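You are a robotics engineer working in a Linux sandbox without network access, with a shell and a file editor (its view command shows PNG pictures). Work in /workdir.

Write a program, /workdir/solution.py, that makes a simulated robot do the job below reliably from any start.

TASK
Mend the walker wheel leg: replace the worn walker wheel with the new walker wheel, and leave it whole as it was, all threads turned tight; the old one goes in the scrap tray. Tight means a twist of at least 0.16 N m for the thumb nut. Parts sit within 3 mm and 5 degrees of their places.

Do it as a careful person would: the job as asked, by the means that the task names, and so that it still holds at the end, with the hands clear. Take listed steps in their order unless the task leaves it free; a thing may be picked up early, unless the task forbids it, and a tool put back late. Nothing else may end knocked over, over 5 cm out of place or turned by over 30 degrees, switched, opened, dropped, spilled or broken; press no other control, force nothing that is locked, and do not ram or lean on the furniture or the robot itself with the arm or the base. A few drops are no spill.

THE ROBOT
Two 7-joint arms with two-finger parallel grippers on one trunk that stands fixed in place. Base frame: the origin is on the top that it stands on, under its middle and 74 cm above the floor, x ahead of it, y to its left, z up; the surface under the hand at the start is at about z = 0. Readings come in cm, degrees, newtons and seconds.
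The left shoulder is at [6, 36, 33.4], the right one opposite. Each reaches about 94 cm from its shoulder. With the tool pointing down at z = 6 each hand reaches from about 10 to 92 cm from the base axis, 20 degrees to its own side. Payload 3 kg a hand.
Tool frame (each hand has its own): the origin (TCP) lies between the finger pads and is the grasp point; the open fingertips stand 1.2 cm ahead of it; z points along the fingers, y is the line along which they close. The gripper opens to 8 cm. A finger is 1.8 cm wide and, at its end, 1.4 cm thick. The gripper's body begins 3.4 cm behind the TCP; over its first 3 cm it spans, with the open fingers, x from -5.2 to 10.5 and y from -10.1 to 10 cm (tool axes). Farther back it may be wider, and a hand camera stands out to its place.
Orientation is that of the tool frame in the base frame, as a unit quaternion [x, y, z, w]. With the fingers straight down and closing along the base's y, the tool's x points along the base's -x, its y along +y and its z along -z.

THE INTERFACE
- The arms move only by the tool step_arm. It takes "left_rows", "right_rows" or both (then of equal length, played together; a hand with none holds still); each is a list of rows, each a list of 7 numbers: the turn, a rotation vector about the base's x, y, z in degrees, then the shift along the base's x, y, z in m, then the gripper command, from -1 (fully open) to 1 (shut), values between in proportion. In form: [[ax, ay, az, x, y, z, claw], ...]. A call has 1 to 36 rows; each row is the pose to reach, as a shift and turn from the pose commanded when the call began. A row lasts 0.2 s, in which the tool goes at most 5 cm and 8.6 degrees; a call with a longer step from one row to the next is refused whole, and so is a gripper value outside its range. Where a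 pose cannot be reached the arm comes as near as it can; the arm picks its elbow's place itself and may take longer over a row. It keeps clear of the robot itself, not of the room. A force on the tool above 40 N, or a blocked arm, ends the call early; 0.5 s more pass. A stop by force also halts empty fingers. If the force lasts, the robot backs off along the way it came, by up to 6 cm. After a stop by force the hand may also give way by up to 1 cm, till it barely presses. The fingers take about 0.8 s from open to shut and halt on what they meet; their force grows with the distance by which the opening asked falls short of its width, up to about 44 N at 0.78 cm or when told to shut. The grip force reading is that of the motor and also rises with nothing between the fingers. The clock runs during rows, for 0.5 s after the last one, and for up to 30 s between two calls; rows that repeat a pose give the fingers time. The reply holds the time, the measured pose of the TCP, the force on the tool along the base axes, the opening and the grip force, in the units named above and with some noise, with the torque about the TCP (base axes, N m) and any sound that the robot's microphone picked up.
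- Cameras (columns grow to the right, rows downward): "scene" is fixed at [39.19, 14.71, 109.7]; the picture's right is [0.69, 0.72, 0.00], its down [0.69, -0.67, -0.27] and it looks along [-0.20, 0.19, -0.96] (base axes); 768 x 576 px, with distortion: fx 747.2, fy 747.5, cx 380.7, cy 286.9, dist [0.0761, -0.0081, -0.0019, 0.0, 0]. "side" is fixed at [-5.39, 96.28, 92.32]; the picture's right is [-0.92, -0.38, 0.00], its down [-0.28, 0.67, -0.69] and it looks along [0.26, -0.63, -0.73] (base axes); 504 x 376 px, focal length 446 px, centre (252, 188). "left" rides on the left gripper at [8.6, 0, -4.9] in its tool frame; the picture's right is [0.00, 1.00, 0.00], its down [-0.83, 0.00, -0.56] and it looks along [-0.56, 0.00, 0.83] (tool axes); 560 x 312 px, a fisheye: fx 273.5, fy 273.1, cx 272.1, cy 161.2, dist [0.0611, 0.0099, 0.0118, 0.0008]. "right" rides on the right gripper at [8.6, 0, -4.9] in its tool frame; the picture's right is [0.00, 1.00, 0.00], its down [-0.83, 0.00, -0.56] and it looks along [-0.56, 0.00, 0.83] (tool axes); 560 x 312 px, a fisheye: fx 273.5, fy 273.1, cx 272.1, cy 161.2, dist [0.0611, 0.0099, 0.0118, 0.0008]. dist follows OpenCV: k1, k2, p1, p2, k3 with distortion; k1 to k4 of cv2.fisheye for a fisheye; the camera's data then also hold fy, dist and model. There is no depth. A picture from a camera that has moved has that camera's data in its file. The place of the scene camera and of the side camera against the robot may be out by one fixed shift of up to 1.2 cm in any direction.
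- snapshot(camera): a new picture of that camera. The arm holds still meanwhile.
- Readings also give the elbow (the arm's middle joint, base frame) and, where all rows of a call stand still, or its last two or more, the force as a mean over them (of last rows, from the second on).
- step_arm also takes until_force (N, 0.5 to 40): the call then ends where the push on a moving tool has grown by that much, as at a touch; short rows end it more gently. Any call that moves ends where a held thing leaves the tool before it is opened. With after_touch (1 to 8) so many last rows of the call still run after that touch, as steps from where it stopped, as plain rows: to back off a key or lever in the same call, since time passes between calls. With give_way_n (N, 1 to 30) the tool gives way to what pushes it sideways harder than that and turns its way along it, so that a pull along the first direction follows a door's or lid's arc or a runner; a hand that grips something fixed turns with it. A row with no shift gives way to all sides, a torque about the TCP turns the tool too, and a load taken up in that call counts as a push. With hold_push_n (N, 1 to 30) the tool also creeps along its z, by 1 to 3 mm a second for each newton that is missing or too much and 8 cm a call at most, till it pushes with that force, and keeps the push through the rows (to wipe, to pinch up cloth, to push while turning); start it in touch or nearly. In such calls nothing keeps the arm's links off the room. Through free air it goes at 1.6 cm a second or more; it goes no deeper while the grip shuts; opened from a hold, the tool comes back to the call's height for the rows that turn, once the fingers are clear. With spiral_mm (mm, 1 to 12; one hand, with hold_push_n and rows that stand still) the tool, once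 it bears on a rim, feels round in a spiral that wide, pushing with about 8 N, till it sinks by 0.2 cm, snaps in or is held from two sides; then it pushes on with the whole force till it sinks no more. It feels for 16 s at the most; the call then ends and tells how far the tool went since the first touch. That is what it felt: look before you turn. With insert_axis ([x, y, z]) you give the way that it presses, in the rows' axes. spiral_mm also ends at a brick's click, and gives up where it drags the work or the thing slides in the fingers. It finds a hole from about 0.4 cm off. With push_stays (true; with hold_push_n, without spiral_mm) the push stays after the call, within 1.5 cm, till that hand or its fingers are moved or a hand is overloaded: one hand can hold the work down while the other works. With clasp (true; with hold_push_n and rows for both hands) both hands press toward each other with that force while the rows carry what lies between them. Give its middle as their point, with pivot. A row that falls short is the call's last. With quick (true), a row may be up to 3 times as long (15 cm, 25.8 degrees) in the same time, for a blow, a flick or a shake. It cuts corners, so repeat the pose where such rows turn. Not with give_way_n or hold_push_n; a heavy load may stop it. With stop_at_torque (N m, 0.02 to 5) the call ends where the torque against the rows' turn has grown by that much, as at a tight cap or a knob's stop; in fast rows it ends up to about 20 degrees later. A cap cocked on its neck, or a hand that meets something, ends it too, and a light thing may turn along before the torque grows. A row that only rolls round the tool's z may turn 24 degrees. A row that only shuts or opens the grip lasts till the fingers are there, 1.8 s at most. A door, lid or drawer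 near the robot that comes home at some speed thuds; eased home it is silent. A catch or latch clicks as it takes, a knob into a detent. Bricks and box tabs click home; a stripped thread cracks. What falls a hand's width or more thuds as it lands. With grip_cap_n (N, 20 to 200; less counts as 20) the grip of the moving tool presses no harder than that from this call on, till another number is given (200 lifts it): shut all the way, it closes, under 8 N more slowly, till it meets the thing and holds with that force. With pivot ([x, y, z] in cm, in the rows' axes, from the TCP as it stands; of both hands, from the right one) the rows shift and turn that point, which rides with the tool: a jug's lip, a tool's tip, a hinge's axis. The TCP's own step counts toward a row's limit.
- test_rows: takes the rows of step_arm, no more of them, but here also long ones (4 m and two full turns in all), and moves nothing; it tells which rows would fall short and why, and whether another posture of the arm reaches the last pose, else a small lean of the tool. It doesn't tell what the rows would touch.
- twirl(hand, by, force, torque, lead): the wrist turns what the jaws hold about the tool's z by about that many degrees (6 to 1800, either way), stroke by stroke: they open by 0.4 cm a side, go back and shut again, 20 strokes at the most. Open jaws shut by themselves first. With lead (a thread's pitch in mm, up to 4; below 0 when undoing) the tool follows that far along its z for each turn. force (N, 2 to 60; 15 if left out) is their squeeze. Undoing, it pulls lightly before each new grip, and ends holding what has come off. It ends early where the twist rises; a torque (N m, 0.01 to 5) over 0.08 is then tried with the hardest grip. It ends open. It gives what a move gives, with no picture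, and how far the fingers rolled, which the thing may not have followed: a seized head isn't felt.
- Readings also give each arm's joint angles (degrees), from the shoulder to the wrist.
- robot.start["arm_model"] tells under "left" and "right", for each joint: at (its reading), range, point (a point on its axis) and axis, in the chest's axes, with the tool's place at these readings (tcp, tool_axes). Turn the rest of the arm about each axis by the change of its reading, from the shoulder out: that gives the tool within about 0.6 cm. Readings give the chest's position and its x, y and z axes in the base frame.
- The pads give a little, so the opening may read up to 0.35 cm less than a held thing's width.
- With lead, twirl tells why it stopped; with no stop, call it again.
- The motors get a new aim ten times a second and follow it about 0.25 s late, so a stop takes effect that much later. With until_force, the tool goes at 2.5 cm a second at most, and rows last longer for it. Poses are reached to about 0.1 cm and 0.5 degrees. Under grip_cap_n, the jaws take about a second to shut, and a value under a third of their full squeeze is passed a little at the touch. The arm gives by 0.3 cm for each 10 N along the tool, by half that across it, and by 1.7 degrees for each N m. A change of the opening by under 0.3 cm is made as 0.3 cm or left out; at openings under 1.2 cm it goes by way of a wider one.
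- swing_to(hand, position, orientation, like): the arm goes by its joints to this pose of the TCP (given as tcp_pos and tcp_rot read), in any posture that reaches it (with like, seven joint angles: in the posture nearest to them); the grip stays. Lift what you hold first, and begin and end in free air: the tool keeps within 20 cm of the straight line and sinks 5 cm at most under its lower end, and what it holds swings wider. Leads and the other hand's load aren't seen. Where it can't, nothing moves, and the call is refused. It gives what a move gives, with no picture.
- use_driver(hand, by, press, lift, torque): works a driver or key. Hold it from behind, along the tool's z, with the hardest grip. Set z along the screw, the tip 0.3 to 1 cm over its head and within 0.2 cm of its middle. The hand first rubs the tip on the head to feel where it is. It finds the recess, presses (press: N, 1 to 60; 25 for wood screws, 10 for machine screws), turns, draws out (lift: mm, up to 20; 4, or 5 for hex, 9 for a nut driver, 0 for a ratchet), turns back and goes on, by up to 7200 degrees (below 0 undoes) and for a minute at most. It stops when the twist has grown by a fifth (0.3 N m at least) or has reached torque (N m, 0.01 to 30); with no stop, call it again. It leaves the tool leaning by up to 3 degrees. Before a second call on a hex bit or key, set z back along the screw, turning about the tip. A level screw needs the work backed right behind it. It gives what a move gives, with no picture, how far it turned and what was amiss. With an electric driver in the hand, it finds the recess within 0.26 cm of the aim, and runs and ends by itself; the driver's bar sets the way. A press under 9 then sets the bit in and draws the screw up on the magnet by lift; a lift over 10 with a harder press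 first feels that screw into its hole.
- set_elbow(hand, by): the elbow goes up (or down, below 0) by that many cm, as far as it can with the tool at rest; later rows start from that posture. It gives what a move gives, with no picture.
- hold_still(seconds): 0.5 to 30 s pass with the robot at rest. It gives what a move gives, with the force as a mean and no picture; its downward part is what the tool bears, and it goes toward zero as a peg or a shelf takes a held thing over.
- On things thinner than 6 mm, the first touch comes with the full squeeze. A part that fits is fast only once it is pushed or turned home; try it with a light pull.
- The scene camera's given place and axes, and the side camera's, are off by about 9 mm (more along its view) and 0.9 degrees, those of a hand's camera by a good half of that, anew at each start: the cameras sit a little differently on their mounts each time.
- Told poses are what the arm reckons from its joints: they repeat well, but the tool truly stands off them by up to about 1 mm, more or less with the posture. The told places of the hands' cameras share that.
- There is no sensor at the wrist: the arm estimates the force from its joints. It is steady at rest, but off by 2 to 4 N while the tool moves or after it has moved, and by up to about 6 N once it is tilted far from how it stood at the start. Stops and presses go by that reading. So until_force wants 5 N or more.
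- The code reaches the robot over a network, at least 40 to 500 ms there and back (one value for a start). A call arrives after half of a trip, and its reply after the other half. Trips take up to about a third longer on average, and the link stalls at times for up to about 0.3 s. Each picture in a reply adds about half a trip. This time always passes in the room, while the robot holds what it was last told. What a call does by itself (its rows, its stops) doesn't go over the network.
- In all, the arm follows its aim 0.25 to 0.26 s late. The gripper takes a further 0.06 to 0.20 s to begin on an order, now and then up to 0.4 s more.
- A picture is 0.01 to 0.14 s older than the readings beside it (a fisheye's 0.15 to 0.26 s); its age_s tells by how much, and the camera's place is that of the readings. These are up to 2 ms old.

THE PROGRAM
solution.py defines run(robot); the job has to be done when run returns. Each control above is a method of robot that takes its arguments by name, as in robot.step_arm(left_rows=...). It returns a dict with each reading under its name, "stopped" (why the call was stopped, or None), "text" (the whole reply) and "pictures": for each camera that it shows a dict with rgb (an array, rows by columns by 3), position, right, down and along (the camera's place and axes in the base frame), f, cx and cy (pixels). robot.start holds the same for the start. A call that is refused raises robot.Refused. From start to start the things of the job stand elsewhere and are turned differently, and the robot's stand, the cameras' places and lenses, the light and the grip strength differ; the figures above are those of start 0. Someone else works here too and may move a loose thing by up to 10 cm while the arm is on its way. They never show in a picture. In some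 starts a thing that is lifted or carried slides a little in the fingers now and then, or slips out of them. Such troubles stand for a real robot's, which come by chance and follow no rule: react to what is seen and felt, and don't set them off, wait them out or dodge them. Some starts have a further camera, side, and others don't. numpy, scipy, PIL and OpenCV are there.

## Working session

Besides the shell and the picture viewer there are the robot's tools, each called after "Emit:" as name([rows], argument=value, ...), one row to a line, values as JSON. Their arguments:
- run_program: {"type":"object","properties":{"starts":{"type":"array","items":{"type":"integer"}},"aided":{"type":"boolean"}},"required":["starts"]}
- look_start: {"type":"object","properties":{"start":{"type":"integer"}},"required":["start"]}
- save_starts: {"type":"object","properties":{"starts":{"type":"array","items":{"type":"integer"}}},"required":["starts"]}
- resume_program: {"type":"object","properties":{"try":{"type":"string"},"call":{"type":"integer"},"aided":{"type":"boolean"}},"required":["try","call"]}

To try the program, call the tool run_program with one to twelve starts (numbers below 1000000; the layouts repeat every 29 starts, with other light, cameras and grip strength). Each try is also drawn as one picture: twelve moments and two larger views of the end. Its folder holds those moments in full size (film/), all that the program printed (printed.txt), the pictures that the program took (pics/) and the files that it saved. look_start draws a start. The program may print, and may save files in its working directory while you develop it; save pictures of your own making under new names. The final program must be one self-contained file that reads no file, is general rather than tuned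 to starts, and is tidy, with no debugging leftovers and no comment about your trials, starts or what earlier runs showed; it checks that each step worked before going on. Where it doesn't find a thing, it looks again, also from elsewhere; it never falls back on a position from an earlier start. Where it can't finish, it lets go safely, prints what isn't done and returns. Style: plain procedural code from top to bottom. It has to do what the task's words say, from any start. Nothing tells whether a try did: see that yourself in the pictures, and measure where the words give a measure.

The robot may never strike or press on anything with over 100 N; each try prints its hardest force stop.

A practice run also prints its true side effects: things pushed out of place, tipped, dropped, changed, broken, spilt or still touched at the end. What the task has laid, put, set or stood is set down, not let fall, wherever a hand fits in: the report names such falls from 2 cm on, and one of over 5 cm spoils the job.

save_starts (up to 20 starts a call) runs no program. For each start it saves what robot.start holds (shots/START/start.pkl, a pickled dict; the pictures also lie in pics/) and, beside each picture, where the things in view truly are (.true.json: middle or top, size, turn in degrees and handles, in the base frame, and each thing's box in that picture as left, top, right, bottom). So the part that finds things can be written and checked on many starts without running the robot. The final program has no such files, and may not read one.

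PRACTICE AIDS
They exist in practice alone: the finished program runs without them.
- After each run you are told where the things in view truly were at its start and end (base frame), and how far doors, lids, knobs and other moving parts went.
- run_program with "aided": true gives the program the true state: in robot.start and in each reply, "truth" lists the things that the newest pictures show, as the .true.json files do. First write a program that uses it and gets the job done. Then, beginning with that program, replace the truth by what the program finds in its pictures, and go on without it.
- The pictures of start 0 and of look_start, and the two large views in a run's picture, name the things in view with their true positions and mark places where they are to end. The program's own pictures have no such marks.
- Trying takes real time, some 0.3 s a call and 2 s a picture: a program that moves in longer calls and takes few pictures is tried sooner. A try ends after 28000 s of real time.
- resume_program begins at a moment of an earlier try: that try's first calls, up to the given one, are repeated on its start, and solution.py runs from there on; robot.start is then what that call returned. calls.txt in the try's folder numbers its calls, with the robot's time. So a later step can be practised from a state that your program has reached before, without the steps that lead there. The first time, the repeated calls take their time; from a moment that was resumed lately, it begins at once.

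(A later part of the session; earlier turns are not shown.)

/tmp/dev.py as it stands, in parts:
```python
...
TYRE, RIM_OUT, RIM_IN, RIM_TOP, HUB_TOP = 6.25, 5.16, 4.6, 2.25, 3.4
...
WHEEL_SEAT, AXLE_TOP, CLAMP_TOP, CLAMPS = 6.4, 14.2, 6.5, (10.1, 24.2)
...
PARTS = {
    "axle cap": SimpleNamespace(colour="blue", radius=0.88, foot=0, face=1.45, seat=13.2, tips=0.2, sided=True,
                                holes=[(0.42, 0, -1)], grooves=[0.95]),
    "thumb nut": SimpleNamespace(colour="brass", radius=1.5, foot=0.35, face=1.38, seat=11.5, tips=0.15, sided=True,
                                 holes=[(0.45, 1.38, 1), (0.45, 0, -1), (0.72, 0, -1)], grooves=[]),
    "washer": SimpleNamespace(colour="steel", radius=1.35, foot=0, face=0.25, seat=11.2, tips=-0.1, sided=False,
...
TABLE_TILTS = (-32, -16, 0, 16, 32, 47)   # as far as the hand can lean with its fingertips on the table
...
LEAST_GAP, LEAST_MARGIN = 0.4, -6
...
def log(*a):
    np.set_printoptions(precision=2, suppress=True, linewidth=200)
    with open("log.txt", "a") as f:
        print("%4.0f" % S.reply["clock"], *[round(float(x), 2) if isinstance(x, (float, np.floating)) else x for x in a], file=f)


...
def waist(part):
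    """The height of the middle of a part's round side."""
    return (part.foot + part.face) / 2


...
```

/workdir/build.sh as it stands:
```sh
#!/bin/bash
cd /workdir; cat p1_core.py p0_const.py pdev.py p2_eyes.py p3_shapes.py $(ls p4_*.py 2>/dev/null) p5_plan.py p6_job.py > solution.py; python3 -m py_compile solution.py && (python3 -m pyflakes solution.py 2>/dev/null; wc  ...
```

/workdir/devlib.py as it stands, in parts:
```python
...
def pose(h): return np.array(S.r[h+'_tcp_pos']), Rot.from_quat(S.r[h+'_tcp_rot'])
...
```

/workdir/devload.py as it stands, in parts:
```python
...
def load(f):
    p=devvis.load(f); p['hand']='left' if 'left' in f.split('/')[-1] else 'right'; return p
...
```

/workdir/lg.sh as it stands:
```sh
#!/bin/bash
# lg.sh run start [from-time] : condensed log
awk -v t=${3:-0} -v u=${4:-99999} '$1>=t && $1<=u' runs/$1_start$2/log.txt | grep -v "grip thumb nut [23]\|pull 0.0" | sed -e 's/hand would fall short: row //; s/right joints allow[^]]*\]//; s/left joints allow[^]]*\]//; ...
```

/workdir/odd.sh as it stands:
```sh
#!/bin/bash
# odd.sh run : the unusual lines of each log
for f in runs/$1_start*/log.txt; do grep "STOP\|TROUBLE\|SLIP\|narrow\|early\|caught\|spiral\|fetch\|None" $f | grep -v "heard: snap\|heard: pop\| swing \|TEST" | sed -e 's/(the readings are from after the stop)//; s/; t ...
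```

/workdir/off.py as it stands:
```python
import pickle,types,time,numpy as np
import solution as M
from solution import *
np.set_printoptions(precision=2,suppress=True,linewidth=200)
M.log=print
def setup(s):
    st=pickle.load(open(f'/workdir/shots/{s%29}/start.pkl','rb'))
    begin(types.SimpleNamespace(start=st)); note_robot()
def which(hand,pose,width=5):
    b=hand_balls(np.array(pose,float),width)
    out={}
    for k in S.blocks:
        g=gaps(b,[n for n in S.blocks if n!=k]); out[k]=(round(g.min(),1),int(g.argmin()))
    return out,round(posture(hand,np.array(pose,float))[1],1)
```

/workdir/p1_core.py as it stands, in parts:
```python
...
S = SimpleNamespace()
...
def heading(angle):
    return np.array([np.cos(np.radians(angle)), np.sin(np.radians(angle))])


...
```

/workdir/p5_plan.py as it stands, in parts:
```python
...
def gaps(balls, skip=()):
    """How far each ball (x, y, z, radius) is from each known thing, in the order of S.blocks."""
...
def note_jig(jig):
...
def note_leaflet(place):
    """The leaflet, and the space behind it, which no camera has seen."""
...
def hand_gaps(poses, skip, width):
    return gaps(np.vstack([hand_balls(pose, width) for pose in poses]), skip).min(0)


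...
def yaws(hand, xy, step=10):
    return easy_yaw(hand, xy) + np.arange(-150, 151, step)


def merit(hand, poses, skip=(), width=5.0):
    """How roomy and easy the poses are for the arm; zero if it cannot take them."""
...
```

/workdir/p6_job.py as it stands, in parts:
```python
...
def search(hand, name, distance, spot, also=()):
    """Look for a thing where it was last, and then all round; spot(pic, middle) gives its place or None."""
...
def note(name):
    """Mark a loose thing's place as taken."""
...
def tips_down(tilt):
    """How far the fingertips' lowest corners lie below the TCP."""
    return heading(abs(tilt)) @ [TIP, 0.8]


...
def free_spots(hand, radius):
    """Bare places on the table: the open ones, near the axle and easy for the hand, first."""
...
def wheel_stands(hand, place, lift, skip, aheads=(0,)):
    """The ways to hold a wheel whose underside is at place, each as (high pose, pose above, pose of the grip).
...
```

```bash
cd /workdir; W=170 ./lg.sh 051 227 560 | cut -c1-170 | head -70; echo; W=170 ./odd.sh 051 | grep -v "^227"
```

```text
 575 twirl ['fingers rolled: 303.0', 'strokes: 4', 'stopped: the twist at the wrist rose to the torque asked for'] the twist at the wrist rose to the torque asked for 303
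 588 twirl ['fingers rolled: 1.0', 'strokes: 2', 'stopped: the twist at the wrist rose to the torque asked for'] the twist at the wrist rose to the torque asked for 1.0
 593 part axle cap 0.0 [20.1 0.03 0. ]
 595 part axle cap 0.82 [29.12 3.77 0.72]
 606 pose axle cap 0.64 [29.22 3.75 0.7 ] [-0.03 0.04 1. ] 4
 606 search axle cap [20.1 0.03 0. ] [29.22 3.75 -0.02]
 606 TROUBLE the right arm finds no clear way
 614 part axle cap 0.58 [39.57 18.26 0.72]
 628 pose axle cap 0.36 [38.63 16.37 3.23] [-0.05 -0.81 0.59] 4
 628 part axle cap 0.53 [33.47 18.42 0.72]
 648 pose axle cap 0.3 [33.91 15.82 3.16] [0.16 0.34 0.93] 4
 648 search axle cap [29.22 3.75 0. ] None
 656 part axle cap 0.92 [29.17 3.69 0.72]
 672 pose axle cap 0.67 [29.26 3.74 0.67] [-0.03 -0. 1. ] 4
 672 search axle cap [29.22 3.75 0. ] [29.26 3.74 -0.06]
 672 TROUBLE the right arm finds no clear way
 683 swing [ 40.4 -31.9 3.9 142.5 2.4 69.2 -2.1] None
 689 part axle cap 0.59 [39.4 18.36 0.72]
 704 pose axle cap 0.21 [39.82 19.21 -0.11] [-0.18 -0.23 0.96] 4
 704 part axle cap 0.51 [33.47 18.52 0.72]
 726 pose axle cap 0.18 [33.37 18.79 0.14] [0.06 0.13 0.99] 4
 726 search axle cap [29.26 3.74 0. ] None
 734 part axle cap 0.92 [29.17 3.65 0.72]
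 749 pose axle cap 0.64 [29.2 3.73 0.73] [0. 0.05 1. ] 4
 749 search axle cap [29.26 3.74 0. ] [29.2 3.73 0. ]
 749 TROUBLE the right arm finds no clear way

222  378 fit new wheel None left [ 28.83 -25.77 12.75 -21.49 34. ] [ 20.83 -25.77 3.75 -21.49 34. ]
223  384 STOP stopped in row 1 (right hand): the force on the tool passed its limit at 40 N [, 'stops so far: 1, the hardest at 40 N'] [ 35.55 -10.06 1.31] 4.0
223  460 STOP stopped in row 4 (right hand): the held thing left the tool [, 'stops so far: 1, the hardest at 40 N'] [11.8 9.94 7.19] 0.0
223  460 SLIP thumb nut [11.8 9.94 7.19]
223  500 search thumb nut [11.8 9.94 0. ] None
223  582 fetch thumb nut [ 4.07 9.49 1.73 32.4 47. ] 0.0 [4.07 9.57 1.8 ]
224  182 STOP stopped in row 4 (right hand): the held thing left the tool [] [30.98 8.95 16.05] 0.0
224  182 SLIP thumb nut [30.98 8.95 16.05]
224  202 STOP stopped in row 2 (right hand): the force on the tool passed its limit at 40 N [, 'stops so far: 1, the hardest at 40 N'] [31.06 9.02 13.68] 3.0
229  239 STOP out of reach ['right hand out of reach, approached as far as the arm can: row 4 (row 4: the arm would meet the other arm; short by 2.3 cm and 0.0 degrees)', ] [
230  377 STOP stopped in row 5 (right hand): the held thing left the tool [] [ 33.9 -10.08 7.23] 0.0
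230  377 SLIP washer [ 33.9 -10.08 7.23]
230  462 STOP stopped in row 13 (right hand): the held thing left the tool [, 'heard: thud'] [22.46 4.87 18.65] 0.0
230  462 SLIP thumb nut [22.46 4.87 18.65]
230  498 fetch thumb nut [ 22.34 4.74 1.68 128.16 16. ] 0.0 [22.36 4.74 1.71]
232  192 STOP stopped in row 21 (right hand): the held thing left the tool [] [42.98 12.86 7.47] 0.0
232  192 SLIP thumb nut [42.98 12.86 7.47]
```

```bash
cd /workdir && ./build.sh && cat > t37.py <<'E'
from off import *
setup(227)
S.axle=np.array([36.,4]); note_jig(np.r_[S.axle,90]); note_leaflet(np.array([57.7,18.2,85]))
S.place['tray']=np.array([40.6,-22.2,75]); note('tray')
def options(name,middle,tilts,asides,hand='right'):
    part=PARTS[name]; width=2*part.radius+1.2; out=[]
    for yaw,tilt,aside,short in product(yaws(hand,middle,15),tilts,asides,(0,0.7,1.4)):
        z=max(middle[2]+0.4,tips_down(tilt)+min(part.tips,0.15))+short
        poses=np.array([[*middle[:2]+aside*heading(yaw),z+up,yaw,tilt] for up in (5,0)])
        if hand_gaps(poses[1:],(),width).min()>LEAST_GAP:
            out.append((merit(hand,poses,width=width)>0,tilt,aside,short))
    return out
for wheel in (1,0):
  if wheel: S.place[NEW]=np.r_[S.axle,WHEEL_SEAT]; note(NEW)
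  else: del S.blocks[NEW]
  for name in ('axle cap','washer'):
    for ang in (180,225,270,0):
        s=''
        for d in (5.7,6.5,7,7.5,8,8.5,9,9.5,10):
            m=np.r_[S.axle+d*heading(ang),waist(PARTS[name])]
            if gaps(np.array([[*m[:2],0.5,PARTS[name].radius]]))[0,list(S.blocks).index('jig')]<-0.3: s+='    -   '; continue
            o=options(name,m,TABLE_TILTS,(0,-0.4,0.4))
            s+=' %3d/%-3d'%(sum(x[0] for x in o),len(o))
        print(wheel,name,ang,s)
E
python3 t37.py
```

```text
1635 solution.py
1 axle cap 180    0/0     0/0     0/0     4/4    15/15   31/37   46/74   58/106  65/128
1 axle cap 225     -       -       -      0/3     2/12    9/37   19/65   33/105  43/123
1 axle cap 270     -      0/0     0/0     0/0     0/0     1/2     4/8     8/16    9/23 
1 axle cap 0    0/0     0/0     0/0     0/0     0/0     0/0     0/0     0/0     0/0  
1 washer 180     -      0/0     2/2     4/4    15/15   28/34   40/65   49/94   56/119
1 washer 225     -       -       -       -       -      6/32   15/58   25/93   40/117
1 washer 270     -       -      0/0     0/0     0/0     1/1     2/3     4/8     5/16 
1 washer 0     -      0/0     0/0     0/0     0/0     0/0     0/0     0/0     0/0  
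0 axle cap 180    7/10   31/45   57/85  105/157 168/252 193/312 204/339 236/386 288/449
0 axle cap 225     -       -       -     42/79   76/141 116/216 160/285 214/355 277/423
0 axle cap 270     -      0/0     3/3    23/25   75/84  159/194 228/285 245/301 279/339
0 axle cap 0    0/0     0/0     0/0     0/0     0/0     0/0     0/0     0/0     0/0  
0 washer 180     -     23/34   42/65   74/109 128/184 176/277 192/328 212/364 274/438
0 washer 225     -       -       -       -       -    112/205 147/264 196/328 256/394
0 washer 270     -       -      3/3    16/16   39/39   74/83  147/174 222/268 255/306
0 washer 0     -      0/0     0/0     0/0     0/0     0/0     0/0     0/0     0/0  
```

```bash
cd /workdir && cat > t38.py <<'E'
"""where could the new wheel be laid aside, with all four parts parked"""
import pickle,re,sys
from off import *
D=pickle.load(open('surveys.pkl','rb')); seen=set()
for d,pics,axle,fit,jig in D[::-1]:
    s=int(d.split('start')[1])
    if s%29 in seen: continue
    L=open(f'runs/{d}/log.txt').read()
    vec=lambda t:np.array(t.split(),float)
    try:
        leaf=vec(re.search(r'survey \S+ \[.*?\] \S+ \[.*?\] \S+ \[(.*?)\]',L)[1]); m=vec(re.search(r'mount right \[(.*?)\]',L)[1])
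        tray=vec(re.findall(r'search tray \[.*?\] \[(.*?)\]',L)[-1]); home=vec(re.findall(r'fit new wheel \[(.*?)\]',L)[0])[:3]*[1,1,0]
        parks={n:vec(re.search(r'parked %s \[(.*?)\]'%n,L)[1])*[1,1,0] for n in PARTS}
    except Exception as e: continue
    seen.add(s%29); setup(s); S.mount['right']=m[:6]; S.overview=pics
    S.axle=vec(re.search(r'mounted \[(.*?)\]',L)[1])[:2]; note_jig(np.r_[S.axle,jig[2]]); note_leaflet(leaf)
    S.place.update(parks,tray=tray); S.place[WORN]=np.r_[tray[:2],0.4]
    for n in [*PARTS,'tray',WORN]: note(n)
    S.held=NEW; S.pose['right']=np.r_[S.axle,19,80,34]
    spots=free_spots('right',TYRE); far=[p for p in spots if np.linalg.norm(p[:2]-S.axle)>19]
    ok=[p[:2] for p in far[:40:4] if wheel_stands('right',p,8.5,[])]
    print(s%29,S.axle.round(),'spots',len(spots),'far',len(far),'ok',len(ok),ok[:1],'home',home[:2].round(),np.linalg.norm(home[:2]-S.axle).round(),len(wheel_stands('right',home,8.5,[])),flush=True)
E
timeout 570 python3 t38.py
```

```text
18 [36. 14.] spots 3 far 3 ok 1 [array([13.97, -6.03])] home [ 22. -18.] 35.0 16
17 [36. -6.] spots 27 far 27 ok 7 [array([12.05, 16.06])] home [ 13. -13.] 24.0 20
16 [36. -1.] spots 23 far 23 ok 6 [array([ 60.02, -25.04])] home [ 18. -17.] 24.0 20
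15 [36.  4.] spots 15 far 15 ok 4 [array([ 2.04, 15.99])] home [ 12. -19.] 33.0 14
14 [36.  9.] spots 28 far 28 ok 7 [array([11.95, 18.94])] home [  9. -16.] 37.0 15
13 [36.  4.] spots 1 far 1 ok 1 [array([ 32.04, -17.96])] home [23. -5.] 16.0 20
12 [36.  4.] spots 16 far 16 ok 4 [array([ 38.05, -25.93])] home [ 23. -17.] 25.0 20
11 [36.  4.] spots 4 far 4 ok 1 [array([ 1.91, 15.93])] home [ 25. -15.] 22.0 20
10 [36.  4.] spots 0 far 0 ok 0 [] home [19. -8.] 21.0 20
9 [31. -1.] spots 7 far 6 ok 2 [array([ 1.03, 15.01])] home [  8. -17.] 28.0 13
8 [36.  9.] spots 41 far 41 ok 10 [array([ 57.97, -18.94])] home [ 12. -14.] 33.0 20
7 [36.  4.] spots 19 far 19 ok 5 [array([ 59.95, -17.99])] home [ 16. -11.] 25.0 20
6 [36. -6.] spots 2 far 1 ok 1 [array([ 35.91, -40.03])] home [  8. -18.] 30.0 14
5 [36.  4.] spots 8 far 8 ok 2 [array([ 1.86, 16.  ])] home [ 20. -20.] 29.0 20
4 [36. 14.] spots 19 far 19 ok 5 [array([ 1.82, 15.99])] home [16. -5.] 28.0 20
3 [31. 19.] spots 12 far 12 ok 3 [array([ 51.01, -12.91])] home [ 4. 18.] 28.0 7
2 [36. 14.] spots 18 far 18 ok 5 [array([18.01, -5.99])] home [24.  8.] 13.0 18
1 [36.  4.] spots 40 far 40 ok 10 [array([ 39.98, -25.96])] home [ 23. -25.] 31.0 17
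0 [31. 39.] spots 10 far 10 ok 3 [array([51.04,  6.84])] home [ 4. 16.] 35.0 5
28 [36.  4.] spots 11 far 11 ok 3 [array([ 53.99, -27.99])] home [18. -6.] 21.0 20
27 [36.  4.] spots 19 far 19 ok 5 [array([ 34.  , -20.06])] home [15. -9.] 24.0 20
26 [36.  4.] spots 23 far 23 ok 6 [array([ 1.96, 15.95])] home [ 23. -23.] 29.0 20
25 [36. 14.] spots 16 far 16 ok 4 [array([ 1.98, 15.99])] home [15. -8.] 30.0 20
24 [36.  4.] spots 21 far 21 ok 6 [array([ 59.82, -16.02])] home [  6. -19.] 38.0 10
22 [31. 14.] spots 2 far 2 ok 1 [array([57.04,  4.07])] home [17.  7.] 16.0 20
21 [31.  9.] spots 4 far 4 ok 1 [array([ 55.09, -23.13])] home [17.  2.] 15.0 20
20 [36.  4.] spots 0 far 0 ok 0 [] home [ 18. -14.] 26.0 20
19 [36. -6.] spots 3 far 3 ok 1 [array([ 2.03, 15.92])] home [ 21. -26.] 25.0 14
23 [36. -1.] spots 40 far 40 ok 10 [array([16.13, -5.11])] home [ 11. -21.] 32.0 0
```

```bash
cd /workdir && wc -l p*.py && cat p6_job.py
```

```text
   34 p0_const.py
  175 p1_core.py
  172 p2_eyes.py
   94 p3_shapes.py
  103 p4_parts.py
  208 p5_plan.py
  837 p6_job.py
   12 pdev.py
   22 probe_182.py
   33 probe_base.py
   25 probe_chaos.py
   57 probe_drop.py
   15 probe_flip.py
    8 probe_look.py
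   17 probe_tilt.py
   21 probe_tq.py
 1833 total

# ---------------------------------------------------------------- small moves

def moved(hand, **changes):
    pose = S.pose[hand].copy()
    for name, value in changes.items():
        pose[{"xy": slice(0, 2), "z": 2, "yaw": 3, "tilt": 4}[name]] = value
    return pose


def glide(hand, goal, pace=2.0):
    if play(hand, line(S.pose[hand], goal, pace) + [goal]) not in (None, "out of reach"):
        raise Trouble(f"the {hand} hand was stopped on its way")


def rise(hand, z, pace=2.0):
    glide(hand, moved(hand, z=max(z, S.pose[hand][2])), pace)


def feel(hand, z, force=5, pace=0.15):
    """Go straight to the height z, or as far as a touch allows; tells whether there was one."""
    for _ in range(5):
        before = tcp(hand)[2]
        if not play(hand, line(S.pose[hand], moved(hand, z=z), pace), until_force=force):
            return False
        if abs(tcp(hand)[2] - before) < 0.12:
            break
    return True


def settle(hand, goal, within=0.04):
    """Go to a pose nearby and work off what the readings say is missing."""
    for _ in range(4):
        S.pose[hand][:3] += 0.8 * (tcp(hand) - S.pose[hand][:3])
        glide(hand, goal, 1.5)
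        if np.linalg.norm((tcp(hand) - goal[:3]) * [1, 1, 0.5]) < within:
            break


def let_go(hand, width):
    if S.held:
        S.place[S.held], S.held = tcp(hand) * [1, 1, 0], None
    play(hand, [S.pose[hand]] * 2, width)


def grip(hand, name, radius):
    """Shut the jaws on a round thing; they open again unless it is between them."""
    opening = S.width[hand]
    stopped = play(hand, [S.pose[hand]] * 2, 0)
    width = reading(hand, "gripper_width")
    log("grip", name, width, tcp(hand))
    if stopped or not -0.4 < width - 2 * radius < 0.17:
        let_go(hand, opening)
        return False
    S.held, S.held_width = name, width
    return True


# ---------------------------------------------------------------- finding the things

def views(hand, target, distance, headings=None, tilts=(34, 20)):
    """Poses from which the hand camera sees the target from that far or a little farther, past a held wheel too."""
    tilts, sides = ([S.pose[hand][4]], (-18, 18)) if S.held in WHEELS else (tilts, [0])
    for sight in distance + np.array([0, 6, 12]):
        options = [[np.r_[target - turn(yaw, tilt).apply(CAMERA + sight * SIGHT + [0, side, 0]), yaw, tilt]]
                   for yaw in (yaws(hand, target, 30) if headings is None else headings) for tilt in tilts for side in sides]
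        options = ranked(hand, options, width=8, least=4)
        if options:
            break
    return options


def search(hand, name, distance, spot, also=()):
    """Look for a thing where it was last, and then all round; spot(pic, middle) gives its place or None."""
    last = np.r_[S.place[name][:2], 0]
    others = [other for other in S.blocks if other not in ("bench", "robot")]
    around = np.vstack([circle(last, 15, 5), circle(last, 32, 8)])
    for middle in [last, last, *also, *around[gaps(np.c_[around, np.zeros(len(around))], others).min(1) > 0]]:
        options = [poses for poses in views(hand, middle, distance) if abs(poses[0] - S.pose[hand]).max() > 8]
        try:
            travel(hand, options, width=None if S.held else 8)
        except Trouble:
            continue
        place = spot(look(hand), middle)
        log("search", name, middle, place)
        if place is not None:
            S.place[name] = place
            return note(name)
    raise Trouble(f"the {name} was not found")


def note(name):
    """Mark a loose thing's place as taken."""
    place = S.place[name]
    if name == "tray":
        across, wall = (-TRAY_HALF, TRAY_HALF), (TRAY_HALF - 0.5, TRAY_HALF)
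        S.blocks[name] = [block(place, across, across, (-9, TRAY_FLOOR))]
        S.blocks[name] += [block(place + [0, 0, side], across, wall, (-9, TRAY_TOP)) for side in (0, 90, 180, 270)]
    elif name in WHEELS:
        S.blocks[name] = [post(place, TYRE, place[2] + RIM_TOP + 0.4), post(place, 1.5, place[2] + HUB_TOP)]
    else:
        S.blocks[name] = [post(place, PARTS[name].radius, place[2] + PARTS[name].face)]


def tray_in(pics, middle, half=16):
    fit, place = spot_tray(pics, middle, half)
    log("tray", fit, place)
    return place if fit > 0.35 else None


def find_tray(hand):
    def spot(pic, middle):
        if S.held:
            hidden = np.ones(pic["rgb"].shape[:2], np.float32)
            tyre = np.vstack([circle(tcp(hand) - [0, 0, z], TYRE + 0.5) for z in (1, HUB_GRIP)])
            pic["open"] = cv2.fillConvexPoly(hidden, cv2.convexHull(np.int32(project(pic, tyre))), 0)
        return tray_in([pic], middle)

    search(hand, "tray", 30, spot)


def wheel_in(pic, name, middle, half, levels=(0,), least=0.45):
    """The place of the named wheel's underside in the picture, or None."""
    other = S.place.get(WHEELS[name == WORN])
    score, at = spot_rim(pic, middle, half, RIM_TOP + np.array(levels), 0.2, other)
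    log("wheel", name, score, at)
    return at - [0, 0, RIM_TOP] if score > least else None


def look_from(hand, pose):
    """A picture from a pose that lies above everything on the table."""
    pose = np.array(pose, float)
    if play(hand, arc(hand, S.pose[hand], pose) + [pose]) not in (None, "out of reach"):
        raise Trouble(f"the {hand} arm was stopped on its way")
    return look(hand)


def survey(hand):
    """Find the jig and the leaflet, learn how the camera sits, then find the tray and the new wheel."""
    pics, levels = [], WHEEL_SEAT + RIM_TOP + np.array([-1.5, 0, 1.5])
    score, axle = 0, None
    rise(hand, 32)
    for pose in SURVEY:
        pics.append(look_from(hand, pose))
        score, axle = max((score, axle), spot_rim(pics[-1], np.array([35, 5]), 45, levels, 0.25), key=lambda f: f[0])
        if len(pics) > 1 and score > 0.45:
            break
    else:
        raise Trouble("the worn wheel was not found")
    for yaw in (0, 25, -25):
        pics.append(look_from(hand, [axle[0] + 2, axle[1] - 6, 35, yaw, 8]))
        jig_fit, jig = spot_jig(pics[-1], axle)
        leaflet_fit, leaflet = spot_leaflet(pics, jig)
        log("survey", score, axle, jig_fit, jig, leaflet_fit, leaflet)
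        if jig_fit > 0.1 and leaflet_fit > 0.4:
            break
    else:
        raise Trouble("the jig and its leaflet were not found")
    note_jig(jig)
    note_leaflet(leaflet)
    S.place[WORN] = np.r_[axle[:2], WHEEL_SEAT]
    note(WORN)
    if not (calibrate(hand) or calibrate(hand)):
        raise Trouble("the axle could not be measured")
    S.axle, S.overview = S.place[WORN][:2], pics
    note_jig(np.r_[S.axle, jig[2]])
    wheels = [wheel_in(pic, NEW, S.axle, 45) for pic in pics]
    for name, place in (("tray", tray_in(pics, S.axle, 36)), (NEW, next((at for at in wheels if at is not None), None))):
        S.place[name] = S.axle if place is None else place
        if place is None and name == NEW:
            search(hand, NEW, 40, lambda pic, middle: wheel_in(pic, NEW, middle, 35))
        elif place is None:
            find_tray(hand)
        note(name)
    return True


def calibrate(hand):
    """Look at a wheel from five sides, to learn how the camera sits and where exactly the wheel is."""
    def stands(name, yaw, back, height):
        x, y, z = S.place[name] + [0, 0, RIM_TOP]
        poses = [[*[x, y] - b * heading(yaw), z + h, yaw, tilt]
                 for b, h in ((back, height), (0, 11)) for tilt in (0, 17, 34)]
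        return [option for pose in poses for option in ranked(hand, [[pose]], width=8, least=4)]

    spans = {name: [yaw for yaw in yaws(hand, S.place[name])[4:-4] if stands(name, yaw, 0, 11)]
             for name in WHEELS if name in S.place}
    name, span = max(spans.items(), key=lambda item: len(item[1]))
    if len(span) < 3:
        return False
    if abs(span[-1] - S.pose[hand][3]) < abs(span[0] - S.pose[hand][3]):
        span.reverse()
    pics = []
    for i, (back, height) in zip(np.linspace(0, len(span) - 1, 5), ((0, 11), (5, 9.5), (0, 8.5), (-3, 12), (0, 11))):
        with suppress(Trouble):
            travel(hand, stands(name, span[round(i)], back, height), width=8)
            pics.append(look(hand))
    centre = fit_mount(hand, pics, S.place[name] + [0, 0, RIM_TOP])
    if centre is None:
        return False
    S.place[name] = centre - [0, 0, RIM_TOP]
    S.calibrated.add(hand)
    note(name)
    return True


# ---------------------------------------------------------------- the small parts

def tips_down(tilt):
    """How far the fingertips' lowest corners lie below the TCP."""
    return heading(abs(tilt)) @ [TIP, 0.8]


def table_grips(hand, place, name):
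    """The ways to take a part that stands at place, each as (pose to look from, pose above, pose of the grip)."""
    for lead in (4, 0):
        options = [[[*place[:2] + lead * heading(yaw), 7.5, yaw, 0], [*place[:2], 3.5, yaw, 0], [*place[:2], TIP, yaw, 0]]
                   for yaw in yaws(hand, place, 15)]
        options = ranked(hand, options, [name], 2 * PARTS[name].radius + 1.6)
        if options:
            break
    return options


def free_spots(hand, radius):
    """Bare places on the table: the open ones, near the axle and easy for the hand, first."""
    ticks = np.arange(-34, 35, 2)
    spots = lattice(S.axle[0] + ticks, S.axle[1] + ticks, [0])
    patch = np.vstack([circle([0, 0, 0], (radius + 2.5) * part, 16) for part in (0.25, 0.6, 1)])
    bare = np.max([sample(pic, cv2.blur(colour(pic, "wood"), (3, 3)), project(pic, spots[:, None] + patch))
                   for pic in S.overview], 0).min(1)
    space = gaps(np.c_[spots, np.full(len(spots), radius)]).min(1)
    reach = np.linalg.norm(spots - S.arm[hand]["point"][0] * [1, 1, 0], axis=1)
    costs = np.linalg.norm(spots[:, :2] - S.axle, axis=1) - 2.5 * np.minimum(space, 6) + (reach - 50) ** 2 / 40
    return [spots[i] for i in np.argsort(costs) if bare[i] > 0.5 and space[i] > 1.5 and 30 < reach[i] < 75]


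def touch_down(hand, lowest, highest):
    """Lower the hand, at last very slowly, to a touch or to the lowest height; tells whether it came below the highest."""
    if not feel(hand, highest + 0.05, pace=0.3):
        feel(hand, lowest, pace=0.07)
    return tcp(hand)[2] < highest


def park(hand, name, tilts=((0, 0),)):
    """Set the held part down on a free place of the table.

    tilts lists, the best first, pairs of a tilt to set it down with and a tilt that its next grip needs room for.
    """
    part = PARTS[name]
    width, spots, taken = 2 * part.radius + 1.6, free_spots(hand, part.radius), []
    leeway = [[*1.5 * heading(angle), 0, 0, 0] for angle in (0, 90, 180, 270)]
    trials = [(7, spot) for spot in spots[:60]] + list(product((5.5, 0), spots[::2]))
    for (tilt, next_tilt), (least, spot) in product(tilts, trials):
        if any(np.linalg.norm(spot - other) < 7 for other in taken):
            continue
        stages = [(7.5, tilt), (tips_down(tilt), tilt), (tips_down(next_tilt), next_tilt)]
        options = [[[*spot[:2], z, yaw, lean] for z, lean in stages] for yaw in yaws(hand, spot, 15)]
        with suppress(Trouble):
            travel(hand, [[*poses, *poses[-1] + leeway] for poses in ranked(hand, options, (), width, least)[:4]])
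            if touch_down(hand, tips_down(tilt) + 0.1, (2.4 if tilt else TIP + part.tips + 0.5) + 0.5 * len(taken)):
                let_go(hand, width)
                log("parked", name, tcp(hand), S.pose[hand][3:], least, next_tilt)
                note(name)
                return rise(hand, 7.5)
            log("park: early touch", tcp(hand))
            taken.append(spot)
            rise(hand, 7.5)
    raise Trouble("there is no free place on the table")


def mask(pic, name, dismissed):
    """Hide the round things that might be taken for the named part."""
    pic["open"] = np.ones(pic["rgb"].shape[:2], np.float32)
    known = [(S.place[other] + [0, 0, HUB_TOP], 1.6) for other in WHEELS if other in S.blocks]
    known += [(S.place[other] + [0, 0, waist(part)], part.radius + 0.2)
              for other, part in PARTS.items() if other != name and other in S.blocks]
    known += [(np.r_[S.axle, z], 1.5) for z in (11, 12.5, 14)] + [(place, 1) for place in dismissed]
    for place, radius in known:
        cv2.fillConvexPoly(pic["open"], np.int32(project(pic, circle(place, radius, 16))), 0)


def find_part(hand, name):
    """Look for a part, and then at it from three sides. Returns its middle and its axis."""
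    part, dismissed, poses = PARTS[name], [], []
    S.blocks.pop(name, None)

    def spot(pic, middle):
        for _ in range(2):
            mask(pic, name, dismissed)
            score, guess = spot_part(pic, part, middle, 7 if middle[2] else 15, lying=name != "washer")
            log("part", name, score, guess)
            if score < 0.35:
                break
            pics = [pic]
            for side in (-100, 0, 100):
                with suppress(Trouble):
                    travel(hand, views(hand, guess, 15, easy_yaw(hand, guess) + side + np.array([-25, 0, 25]), (0, 15)))
                    pics.append(look(hand))
            score, *pose = fit_pose(pics, part, guess)
            log("pose", name, score, *pose, len(pics)); keep(name, pics, guess)
            expected = np.linalg.norm(guess[:2] - S.place[name][:2]) < 3
            if score > (0.42 if expected else 0.5) and len(pics) > 1:
                poses.append(pose)
                return pose[0] - [0, 0, waist(part)]
            dismissed.append(guess)
        return None

    search(hand, name, 22, spot, [np.r_[S.axle, WHEEL_SEAT + RIM_TOP]])
    middle, axis = poses[0]
    return middle, axis if part.sided or axis[2] > 0 else -axis


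def turnings(axis, yaw, tilt):
    """For a grip at this yaw and tilt, the best first: a lean that the part can be left at, and a tilt that does it."""
    lean = np.degrees(np.arctan2(axis[:2] @ heading(yaw), axis[2]))
    found = []
    for goal, miss in product((-180, -90, 0, 90, 180), (0, -6, 6, -12, 12, -20, 20, -28, 28)):
        if TABLE_TILTS[0] <= tilt + goal + miss - lean <= TABLE_TILTS[-1] and (abs(miss) < 15 or not goal):
            found.append((abs(goal) + abs(miss), goal, tilt + goal + miss - lean))
    return [entry[1:] for entry in sorted(found)] or [(180, tilt)]


def fetch(hand, name, middle, axis):
    """Take a part however it lies, and set it down in the open, turned as far toward upright as the hand can."""
    part = PARTS[name]
    width, toward = 2 * part.radius + 1.2, np.degrees(np.arctan2(axis[1], axis[0]))
    floor = max(middle[2] - abs(axis[2]) * (part.face - part.foot) / 2 - np.hypot(*axis[:2]) * part.radius, 0)
< truncated lines 347-458 >
...])


def stroke(hand, way):
    """Take the nut anew and turn it by one stroke: way is 1 to undo it, -1 to do it up."""
    part, middle = PARTS["thumb nut"], easy_yaw(hand, S.axle)
    if S.held:
        let_go(hand, 2 * part.radius + 1)
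    roll(hand, middle - way * STROKE / 2)
    settle(hand, moved(hand, xy=S.axle, z=S.nut + part.tips + TIP), 0.08)
    if not grip(hand, "thumb nut", part.radius):
        raise Trouble("the thumb nut is not between the fingers")
    glide(hand, moved(hand, z=S.pose[hand][2] + way * PITCH))
    roll(hand, middle + way * STROKE / 2)
    S.nut = min(S.nut + way * PITCH * STROKE / 360, THREAD_TOP)


def nut_lifts(hand):
    before = tcp(hand)[2]
    play(hand, line(S.pose[hand], moved(hand, z=before + 0.5), 0.1), until_force=11)
    log("pull", tcp(hand)[2] - before)
    return tcp(hand)[2] > before + 0.35


def unscrew(hand):
    for _ in range(14):
        stroke(hand, 1)
        if S.nut > THREAD_TOP - PITCH and nut_lifts(hand):
            S.nut = THREAD_TOP
            return
    raise Trouble("the thumb nut does not come off")


def start_thread(hand):
    for _ in range(4):
        stroke(hand, -1)
        stroke(hand, -1)
        if not nut_lifts(hand):
            return
        S.nut = THREAD_TOP
        feel(hand, THREAD_TOP + PARTS["thumb nut"].tips + TIP - 0.2, 6)
    raise Trouble("the thumb nut does not take its thread")


def screw_tight(hand):
    """Run the nut down its thread, and twist it until it has twice withstood the whole torque."""
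    part = PARTS["thumb nut"]
    if S.nut > THREAD_TOP - PITCH:
        start_thread(hand)
    while S.nut > part.seat + 1.3 * PITCH:
        stroke(hand, -1)
    let_go(hand, 2 * part.radius + 1)
    roll(hand, easy_yaw(hand, S.axle))
    tight = 0
    for _ in range(8):
        settle(hand, moved(hand, xy=S.axle, z=part.seat + part.tips + TIP + 0.1), 0.08)
        S.reply = S.robot.twirl(hand=hand, by=540, force=20, torque=TORQUE, lead=10 * PITCH)
        adopt(hand)
        S.width[hand] = float(reading(hand, "gripper_width"))
        log("twirl", S.reply["text"].split("\n")[-3:], S.reply["stopped"], S.reply.get("fingers rolled"))
        tight = tight + 1 if "rose to the torque" in (S.reply["stopped"] or "") else 0
        if tight == 2:
            return
    raise Trouble("the thumb nut does not come tight")


def take_off(hand, name):
    """Take a small part off the axle and lay it on the table."""
    if by_axle(name) and grip_on_axle(hand, name):
        if name == "thumb nut":
            unscrew(hand)
        rise(hand, AXLE_TOP + TIP + 1.2, 0.5)
        park(hand, name)
        S.ready.add(name)
        return True
    if name not in S.place:
        raise Trouble(f"the {name} is not between the fingers")
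    try:
        return secure(hand, name)
    except Trouble:
        stand_down(hand)     # it may come to light under the worn wheel
        return True


def gather(hand):
    return all(name in S.blocks or secure(hand, name) for name in PARTS)


def thread_on(hand, name, grasp):
    """Lower the held part over the axle; tells whether it went down to its seat."""
    part = PARTS[name]
    top = AXLE_TOP + grasp.below
    travel(hand, [[over_axle(hand, top + 3)]])
    glide(hand, moved(hand, z=top + 1.2))
    offset, yaw = held_offset(hand, part, grasp), S.pose[hand][3]
    if np.linalg.norm(offset) > 0.3:
        S.doubts += 1
        if S.doubts % 3:
            return False
        offset = np.zeros(2)
    settle(hand, over_axle(hand, top + 0.15, grasp.ahead * heading(yaw) + 0.6 * offset[1] * heading(yaw + 90)))
    start = S.pose[hand]
    play(hand, [start + [*0.08 * np.sin(np.pi * t) * heading(900 * t), -0.4 * t, 0, 0] for t in np.linspace(0, 1, 21)[1:]])
    log("helix", (tcp(hand) - start[:3]) * 10, reading(hand, "contact_force"))
    seat = THREAD_TOP if name == "thumb nut" else part.seat
    feel(hand, seat + grasp.below - 0.3, 6, 0.25)
    height = tcp(hand)[2] - grasp.below
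    log("down", name, height)
    if height < (AXLE_TOP - 0.25 if name == "axle cap" else seat + 0.3):
        return True
    rise(hand, top + 1.2, 0.5)
    return False


def press_home(hand):
    """Push the held cap down on the axle, and see that it sits there."""
    part = PARTS["axle cap"]
    play(hand, line(S.pose[hand], moved(hand, z=part.seat + part.tips + TIP - 1.2), 0.1), until_force=30)
    glide(hand, moved(hand, z=tcp(hand)[2]))
    let_go(hand, 2 * part.radius + 1.2)
    rise(hand, 18)
    v, agree = fit_part(look(hand), part, np.r_[S.axle, part.seat], [0.05, 0.05, 0.3, 0, 0], (6, 4, 3, 2))
    log("cap", v, agree)
    return agree > 0.4 and v[2] < part.seat + 0.25


def put_on(hand, name):
    """Take a small part from the table and put it back on the axle."""
    if not (by_axle(name) and grip_on_axle(hand, name)):
        grasp = pick_part(hand, name) if name in S.ready or make_ready(hand, name) else None
        if grasp is None:
            return False
        if not thread_on(hand, name, grasp):
            park(hand, name)
            return False
    S.doubts = 0
    if name == "axle cap":
        return press_home(hand)
    if name == "thumb nut":
        screw_tight(hand)
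    let_go(hand, 2 * PARTS[name].radius + 1.2)
    rise(hand, 18)
    return True


# ---------------------------------------------------------------- the wheels

def sidestep(place):
    """The shift with which a wheel is lifted from place, so that its tyre cannot catch on the foot of an arm."""
    away = min((place[:2] - S.arm[hand]["point"][0][:2] for hand in HANDS), key=np.linalg.norm)
    return unit(away) * np.clip(2 * (17.5 - np.linalg.norm(away)), 0, 3)


def wheel_stands(hand, place, lift, skip, aheads=(0,)):
    """The ways to hold a wheel whose underside is at place, each as (high pose, pose above, pose of the grip).

    Close to the robot's own body, the high pose has to lie some way ahead.
    """
    found = []
    for tilt in [S.pose[hand][4]] if S.held else WHEEL_TILTS:
        grips = [np.array([*place[:2], place[2] + HUB_GRIP, yaw, tilt]) for yaw in yaws(hand, place)]
        options = [pose + [[ahead, 0, lift, 0, 0], [*sidestep(place), 3, 0, 0], [0] * 5]
                   for pose in grips for ahead in aheads]
        found += ranked(hand, options, skip)[:20]
    return found


def is_threaded(name):
    return by_axle(name) and S.place[name][2] > WHEEL_SEAT - 1


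def wheel_grips(hand, name):
    """The ways to take the wheel where it is, and the things that they may touch."""
    skip, aheads = ([name, "axle"], [0]) if is_threaded(name) else ([name], [0, 8])
    return wheel_stands(hand, S.place[name], 9, skip, aheads), skip


def hands_for(name):
    """The hands that have room to take this wheel, the better one first."""
    worth = {}
    for hand in HANDS:
        options, skip = wheel_grips(hand, name)
        if options:
            apart, margin = room(hand, options[0], skip)
            worth[hand] = min(*apart, 2.5) + min(margin, 15) / 10 + 0.4 * (hand in S.calibrated) + 0.1 * (hand == S.hand)
    return sorted(worth, key=worth.get, reverse=True)


def pick_wheel(name):
    """Take a wheel by its hub and lift it clear; tells whether that worked."""
    for hand in hands_for(name):
        use(hand)
        if hand in S.calibrated or calibrate(hand) or calibrate(hand):
            with suppress(Trouble):
                high, above, low = travel(hand, wheel_grips(hand, name)[0], 5)
                break
    else:
        raise Trouble(f"the {name} lies out of reach")
    if is_threaded(name):
        above = high
    glide(hand, above)
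    pic = look(hand)
    at = wheel_in(pic, name, S.place[name], 3, [S.place[name][2]], 0.25)
    v = None if at is None else fit_wheel(pic, at + [0, 0, RIM_TOP], [1, 1, 1, 5, 5])
    log("fit", name, v, hand, high, low)
    del S.blocks[name]
    if v is not None:
        S.place[name] = v[:3] - [0, 0, RIM_TOP]
        note(name)
        aim = np.r_[v[:2], low[2:]]
        if np.linalg.norm(S.place[name] + [0, 0, HUB_GRIP] - low[:3]) < 0.7 and not objection(hand, [aim]):
            settle(hand, moved(hand, xy=v[:2], z=min(above[2] - 0.5, low[2] + 6)), 0.06)
            feel(hand, low[2], 8, 0.4)
            if tcp(hand)[2] < low[2] + 0.4 and grip(hand, name, 1.5):
                del S.blocks[name]
            glide(hand, moved(hand, xy=v[:2] + sidestep(low), z=above[2]), 1)
    glide(hand, high)
    return S.held == name


def find_wheel(hand, name):
    """Look for a wheel, unless its place is known."""
    if name not in S.blocks:
        search(hand, name, 32, lambda pic, middle: wheel_in(pic, name, middle, 22, [0, 1.8, WHEEL_SEAT]))


def held_wheel(hand):
    """The held wheel's underside from the TCP, and its lean."""
    pic = look(hand)
    guess = tcp(hand) + [0, 0, RIM_TOP - HUB_GRIP]
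    score, at = spot_rim(pic, guess, 1.5, guess[2] + np.arange(-1.5, 1, 0.4), 0.1)
    v = fit_wheel(pic, at if score > 0.3 else guess, [1, 1, 1, 10, 10])
    log("held wheel", score, None if v is None else v - [*guess, 0, 0])
    return (None, None) if v is None else (posed(np.array([0, 0, -RIM_TOP]), v) - tcp(hand), v[3:])


def lay_wheel(hand, place, skip, rim=0.0):
    """Lower the held wheel to place and let go of it there, unless it meets something on the way."""
    high, _, low = travel(hand, wheel_stands(hand, place, 8.5, skip))
    offset, _ = held_wheel(hand)
    offset = np.array([0, 0, -HUB_GRIP]) if offset is None else offset
    glide(hand, moved(hand, xy=place[:2] - offset[:2], z=place[2] + max(rim, 1.5) + 1 - offset[2]))
    feel(hand, place[2] - offset[2] - 0.6, 6, 0.25)
    down = tcp(hand)[2] + offset[2] < place[2] + 1.6
    log("laid", tcp(hand) + offset, place)
    if down:
        name = S.held
        let_go(hand, 5)
        S.place[name] = np.array(place, float)
        note(name)
    rise(hand, high[2])
    return down


def in_tray(hand):
    """Whether the worn wheel lies between the tray's walls."""
    pic = look(hand)
    at = wheel_in(pic, WORN, S.place[WORN], 8, [TRAY_FLOOR])
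    _, tray = spot_tray([pic], S.place["tray"], 8)
    log("in tray", at, tray)
    return at is not None and abs(placed([at - tray], [0, 0, -tray[2]])[0, :2]).max() < TRAY_HALF - TYRE


def lay_aside(hand):
    """Set the held wheel down on a free place of the table."""
    for spot in free_spots(hand, TYRE)[:40:4]:
        with suppress(Trouble):
            if lay_wheel(hand, spot, []):
                return
    raise Trouble("there is no free place on the table")


def scrap_worn_wheel(hand):
    find_tray(hand)
    if not S.held:
        find_wheel(hand, WORN)
        if not pick_wheel(WORN):
            return np.linalg.norm(S.place[WORN][:2] - S.place["tray"][:2]) < TYRE and in_tray(S.hand)
    return lay_wheel(S.hand, np.r_[S.place["tray"][:2], TRAY_FLOOR], ["tray"], TRAY_TOP) and in_tray(S.hand)


def slide_on(hand):
    """Lower the held wheel over the axle; tells whether it went down to its seat."""
    seat = np.r_[S.axle, WHEEL_SEAT]
    high, _, low = travel(hand, wheel_stands(hand, seat, 9.3, ["axle"]))
    for _ in range(3):
        offset, lean = held_wheel(hand)
        if offset is None:
            return False
        nod = lean @ heading(S.pose[hand][3] + 90)
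        if abs(nod) < 1.2:
            break
        if not WHEEL_TILTS[0] - 5 < S.pose[hand][4] - nod < WHEEL_TILTS[1] + 5:
            return False
        glide(hand, moved(hand, tilt=S.pose[hand][4] - nod))
    top = AXLE_TOP - offset[2]
    settle(hand, moved(hand, xy=S.axle - offset[:2], z=top + 0.3), 0.05)
    start = tcp(hand)
    if feel(hand, top - 1.5):
        log("caught", tcp(hand) - start)
        play(hand, [S.pose[hand]] * 3, hold_push_n=6, spiral_mm=4, insert_axis=[0, 0, -1])
        adopt(hand)
        log("spiral", tcp(hand) - start, S.reply["text"][-200:])
    if tcp(hand)[2] < top - 0.6 and not feel(hand, WHEEL_SEAT - offset[2] + 0.6, 9, 0.4):
        feel(hand, WHEEL_SEAT - offset[2] - 0.5, 9)
    log("seat", tcp(hand) + offset)
    if tcp(hand)[2] + offset[2] < WHEEL_SEAT + 1:
        let_go(hand, 5)
    rise(hand, high[2], 1)
    return not S.held


def is_mounted(hand):
    seat = np.r_[S.axle, WHEEL_SEAT]
    v = fit_wheel(look(hand), seat + [0, 0, RIM_TOP], [1, 1, 1, 5, 5])
    log("mounted", v)
    if v is None or np.linalg.norm(v[:3] - seat - [0, 0, RIM_TOP]) > 0.5:
        return False
    S.place[NEW] = seat
    note(NEW)
    return True


def mount_new_wheel(hand):
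    find_wheel(hand, NEW)
    if is_threaded(NEW) and is_mounted(hand):
        return True
    if not pick_wheel(NEW):
        return False
    if slide_on(S.hand):
        return is_mounted(S.hand)
    lay_aside(S.hand)
    return False


# ---------------------------------------------------------------- the job

def stand_down(hand, z=19):
    """Set down whatever is held, and lift the hand clear."""
    with suppress(Trouble, Slipped):
        beside, over = np.linalg.norm(tcp(hand)[:2] - S.axle) > 2, tcp(hand)[2] - AXLE_TOP
        if S.held in WHEELS and (beside or over > HUB_GRIP):
            lay_aside(hand)
        elif S.held in PARTS and (beside or over > TIP + 0.3):
            park(hand, S.held, [(round(S.pose[hand][4]), 0)])
    with suppress(Trouble, Slipped):
        if S.held:
            feel(hand, TIP, pace=0.3)
    if not S.width[hand]:
        let_go(hand, reading(hand, "gripper_width") + 1.6)
    with suppress(Trouble):
        rise(hand, z)


def back_off():
    """Draw both hands straight back from whatever stands at the wall."""
    for hand in HANDS:
        play(hand, line(S.pose[hand], np.r_[min(S.pose[hand][0], 46), S.pose[hand][1:]]))


def carry_out(step, *arguments):
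    """Try a step, each time from a safe state, until it tells that it has worked."""
    troubles = 0
    for failures in range(20):
        S.failures = failures
        try:
            use(S.hand if S.held else "right")
            if step(S.hand, *arguments):
                return
        except Slipped:
            stand_down(S.hand)
        except (Trouble, S.robot.Refused) as trouble:
            log("TROUBLE", trouble)
            troubles += 1
            if troubles == 3:
                raise
            stand_down(S.hand)
    raise Trouble("many tries have failed")


def run(robot):
    begin(robot)
    note_robot()
    steps = [("find the things", survey)]
    steps += [(f"take the {name} off", take_off, name) for name in PARTS]
    steps += [("put the worn wheel in the tray", scrap_worn_wheel), ("gather the small parts", gather),
              ("put the new wheel on", mount_new_wheel)]
    steps += [(f"put the {name} on", put_on, name) for name in reversed(PARTS)]
    try:
        back_off()
        while steps:
            carry_out(*steps[0][1:])
            steps.pop(0)
    except (Trouble, robot.Refused) as trouble:
        print(f"Stopped: {trouble}. Not done:", ", ".join(step[0] for step in steps))
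    stand_down(S.hand, 19 if steps else 28)
    if not steps:
        print("Done.")
```

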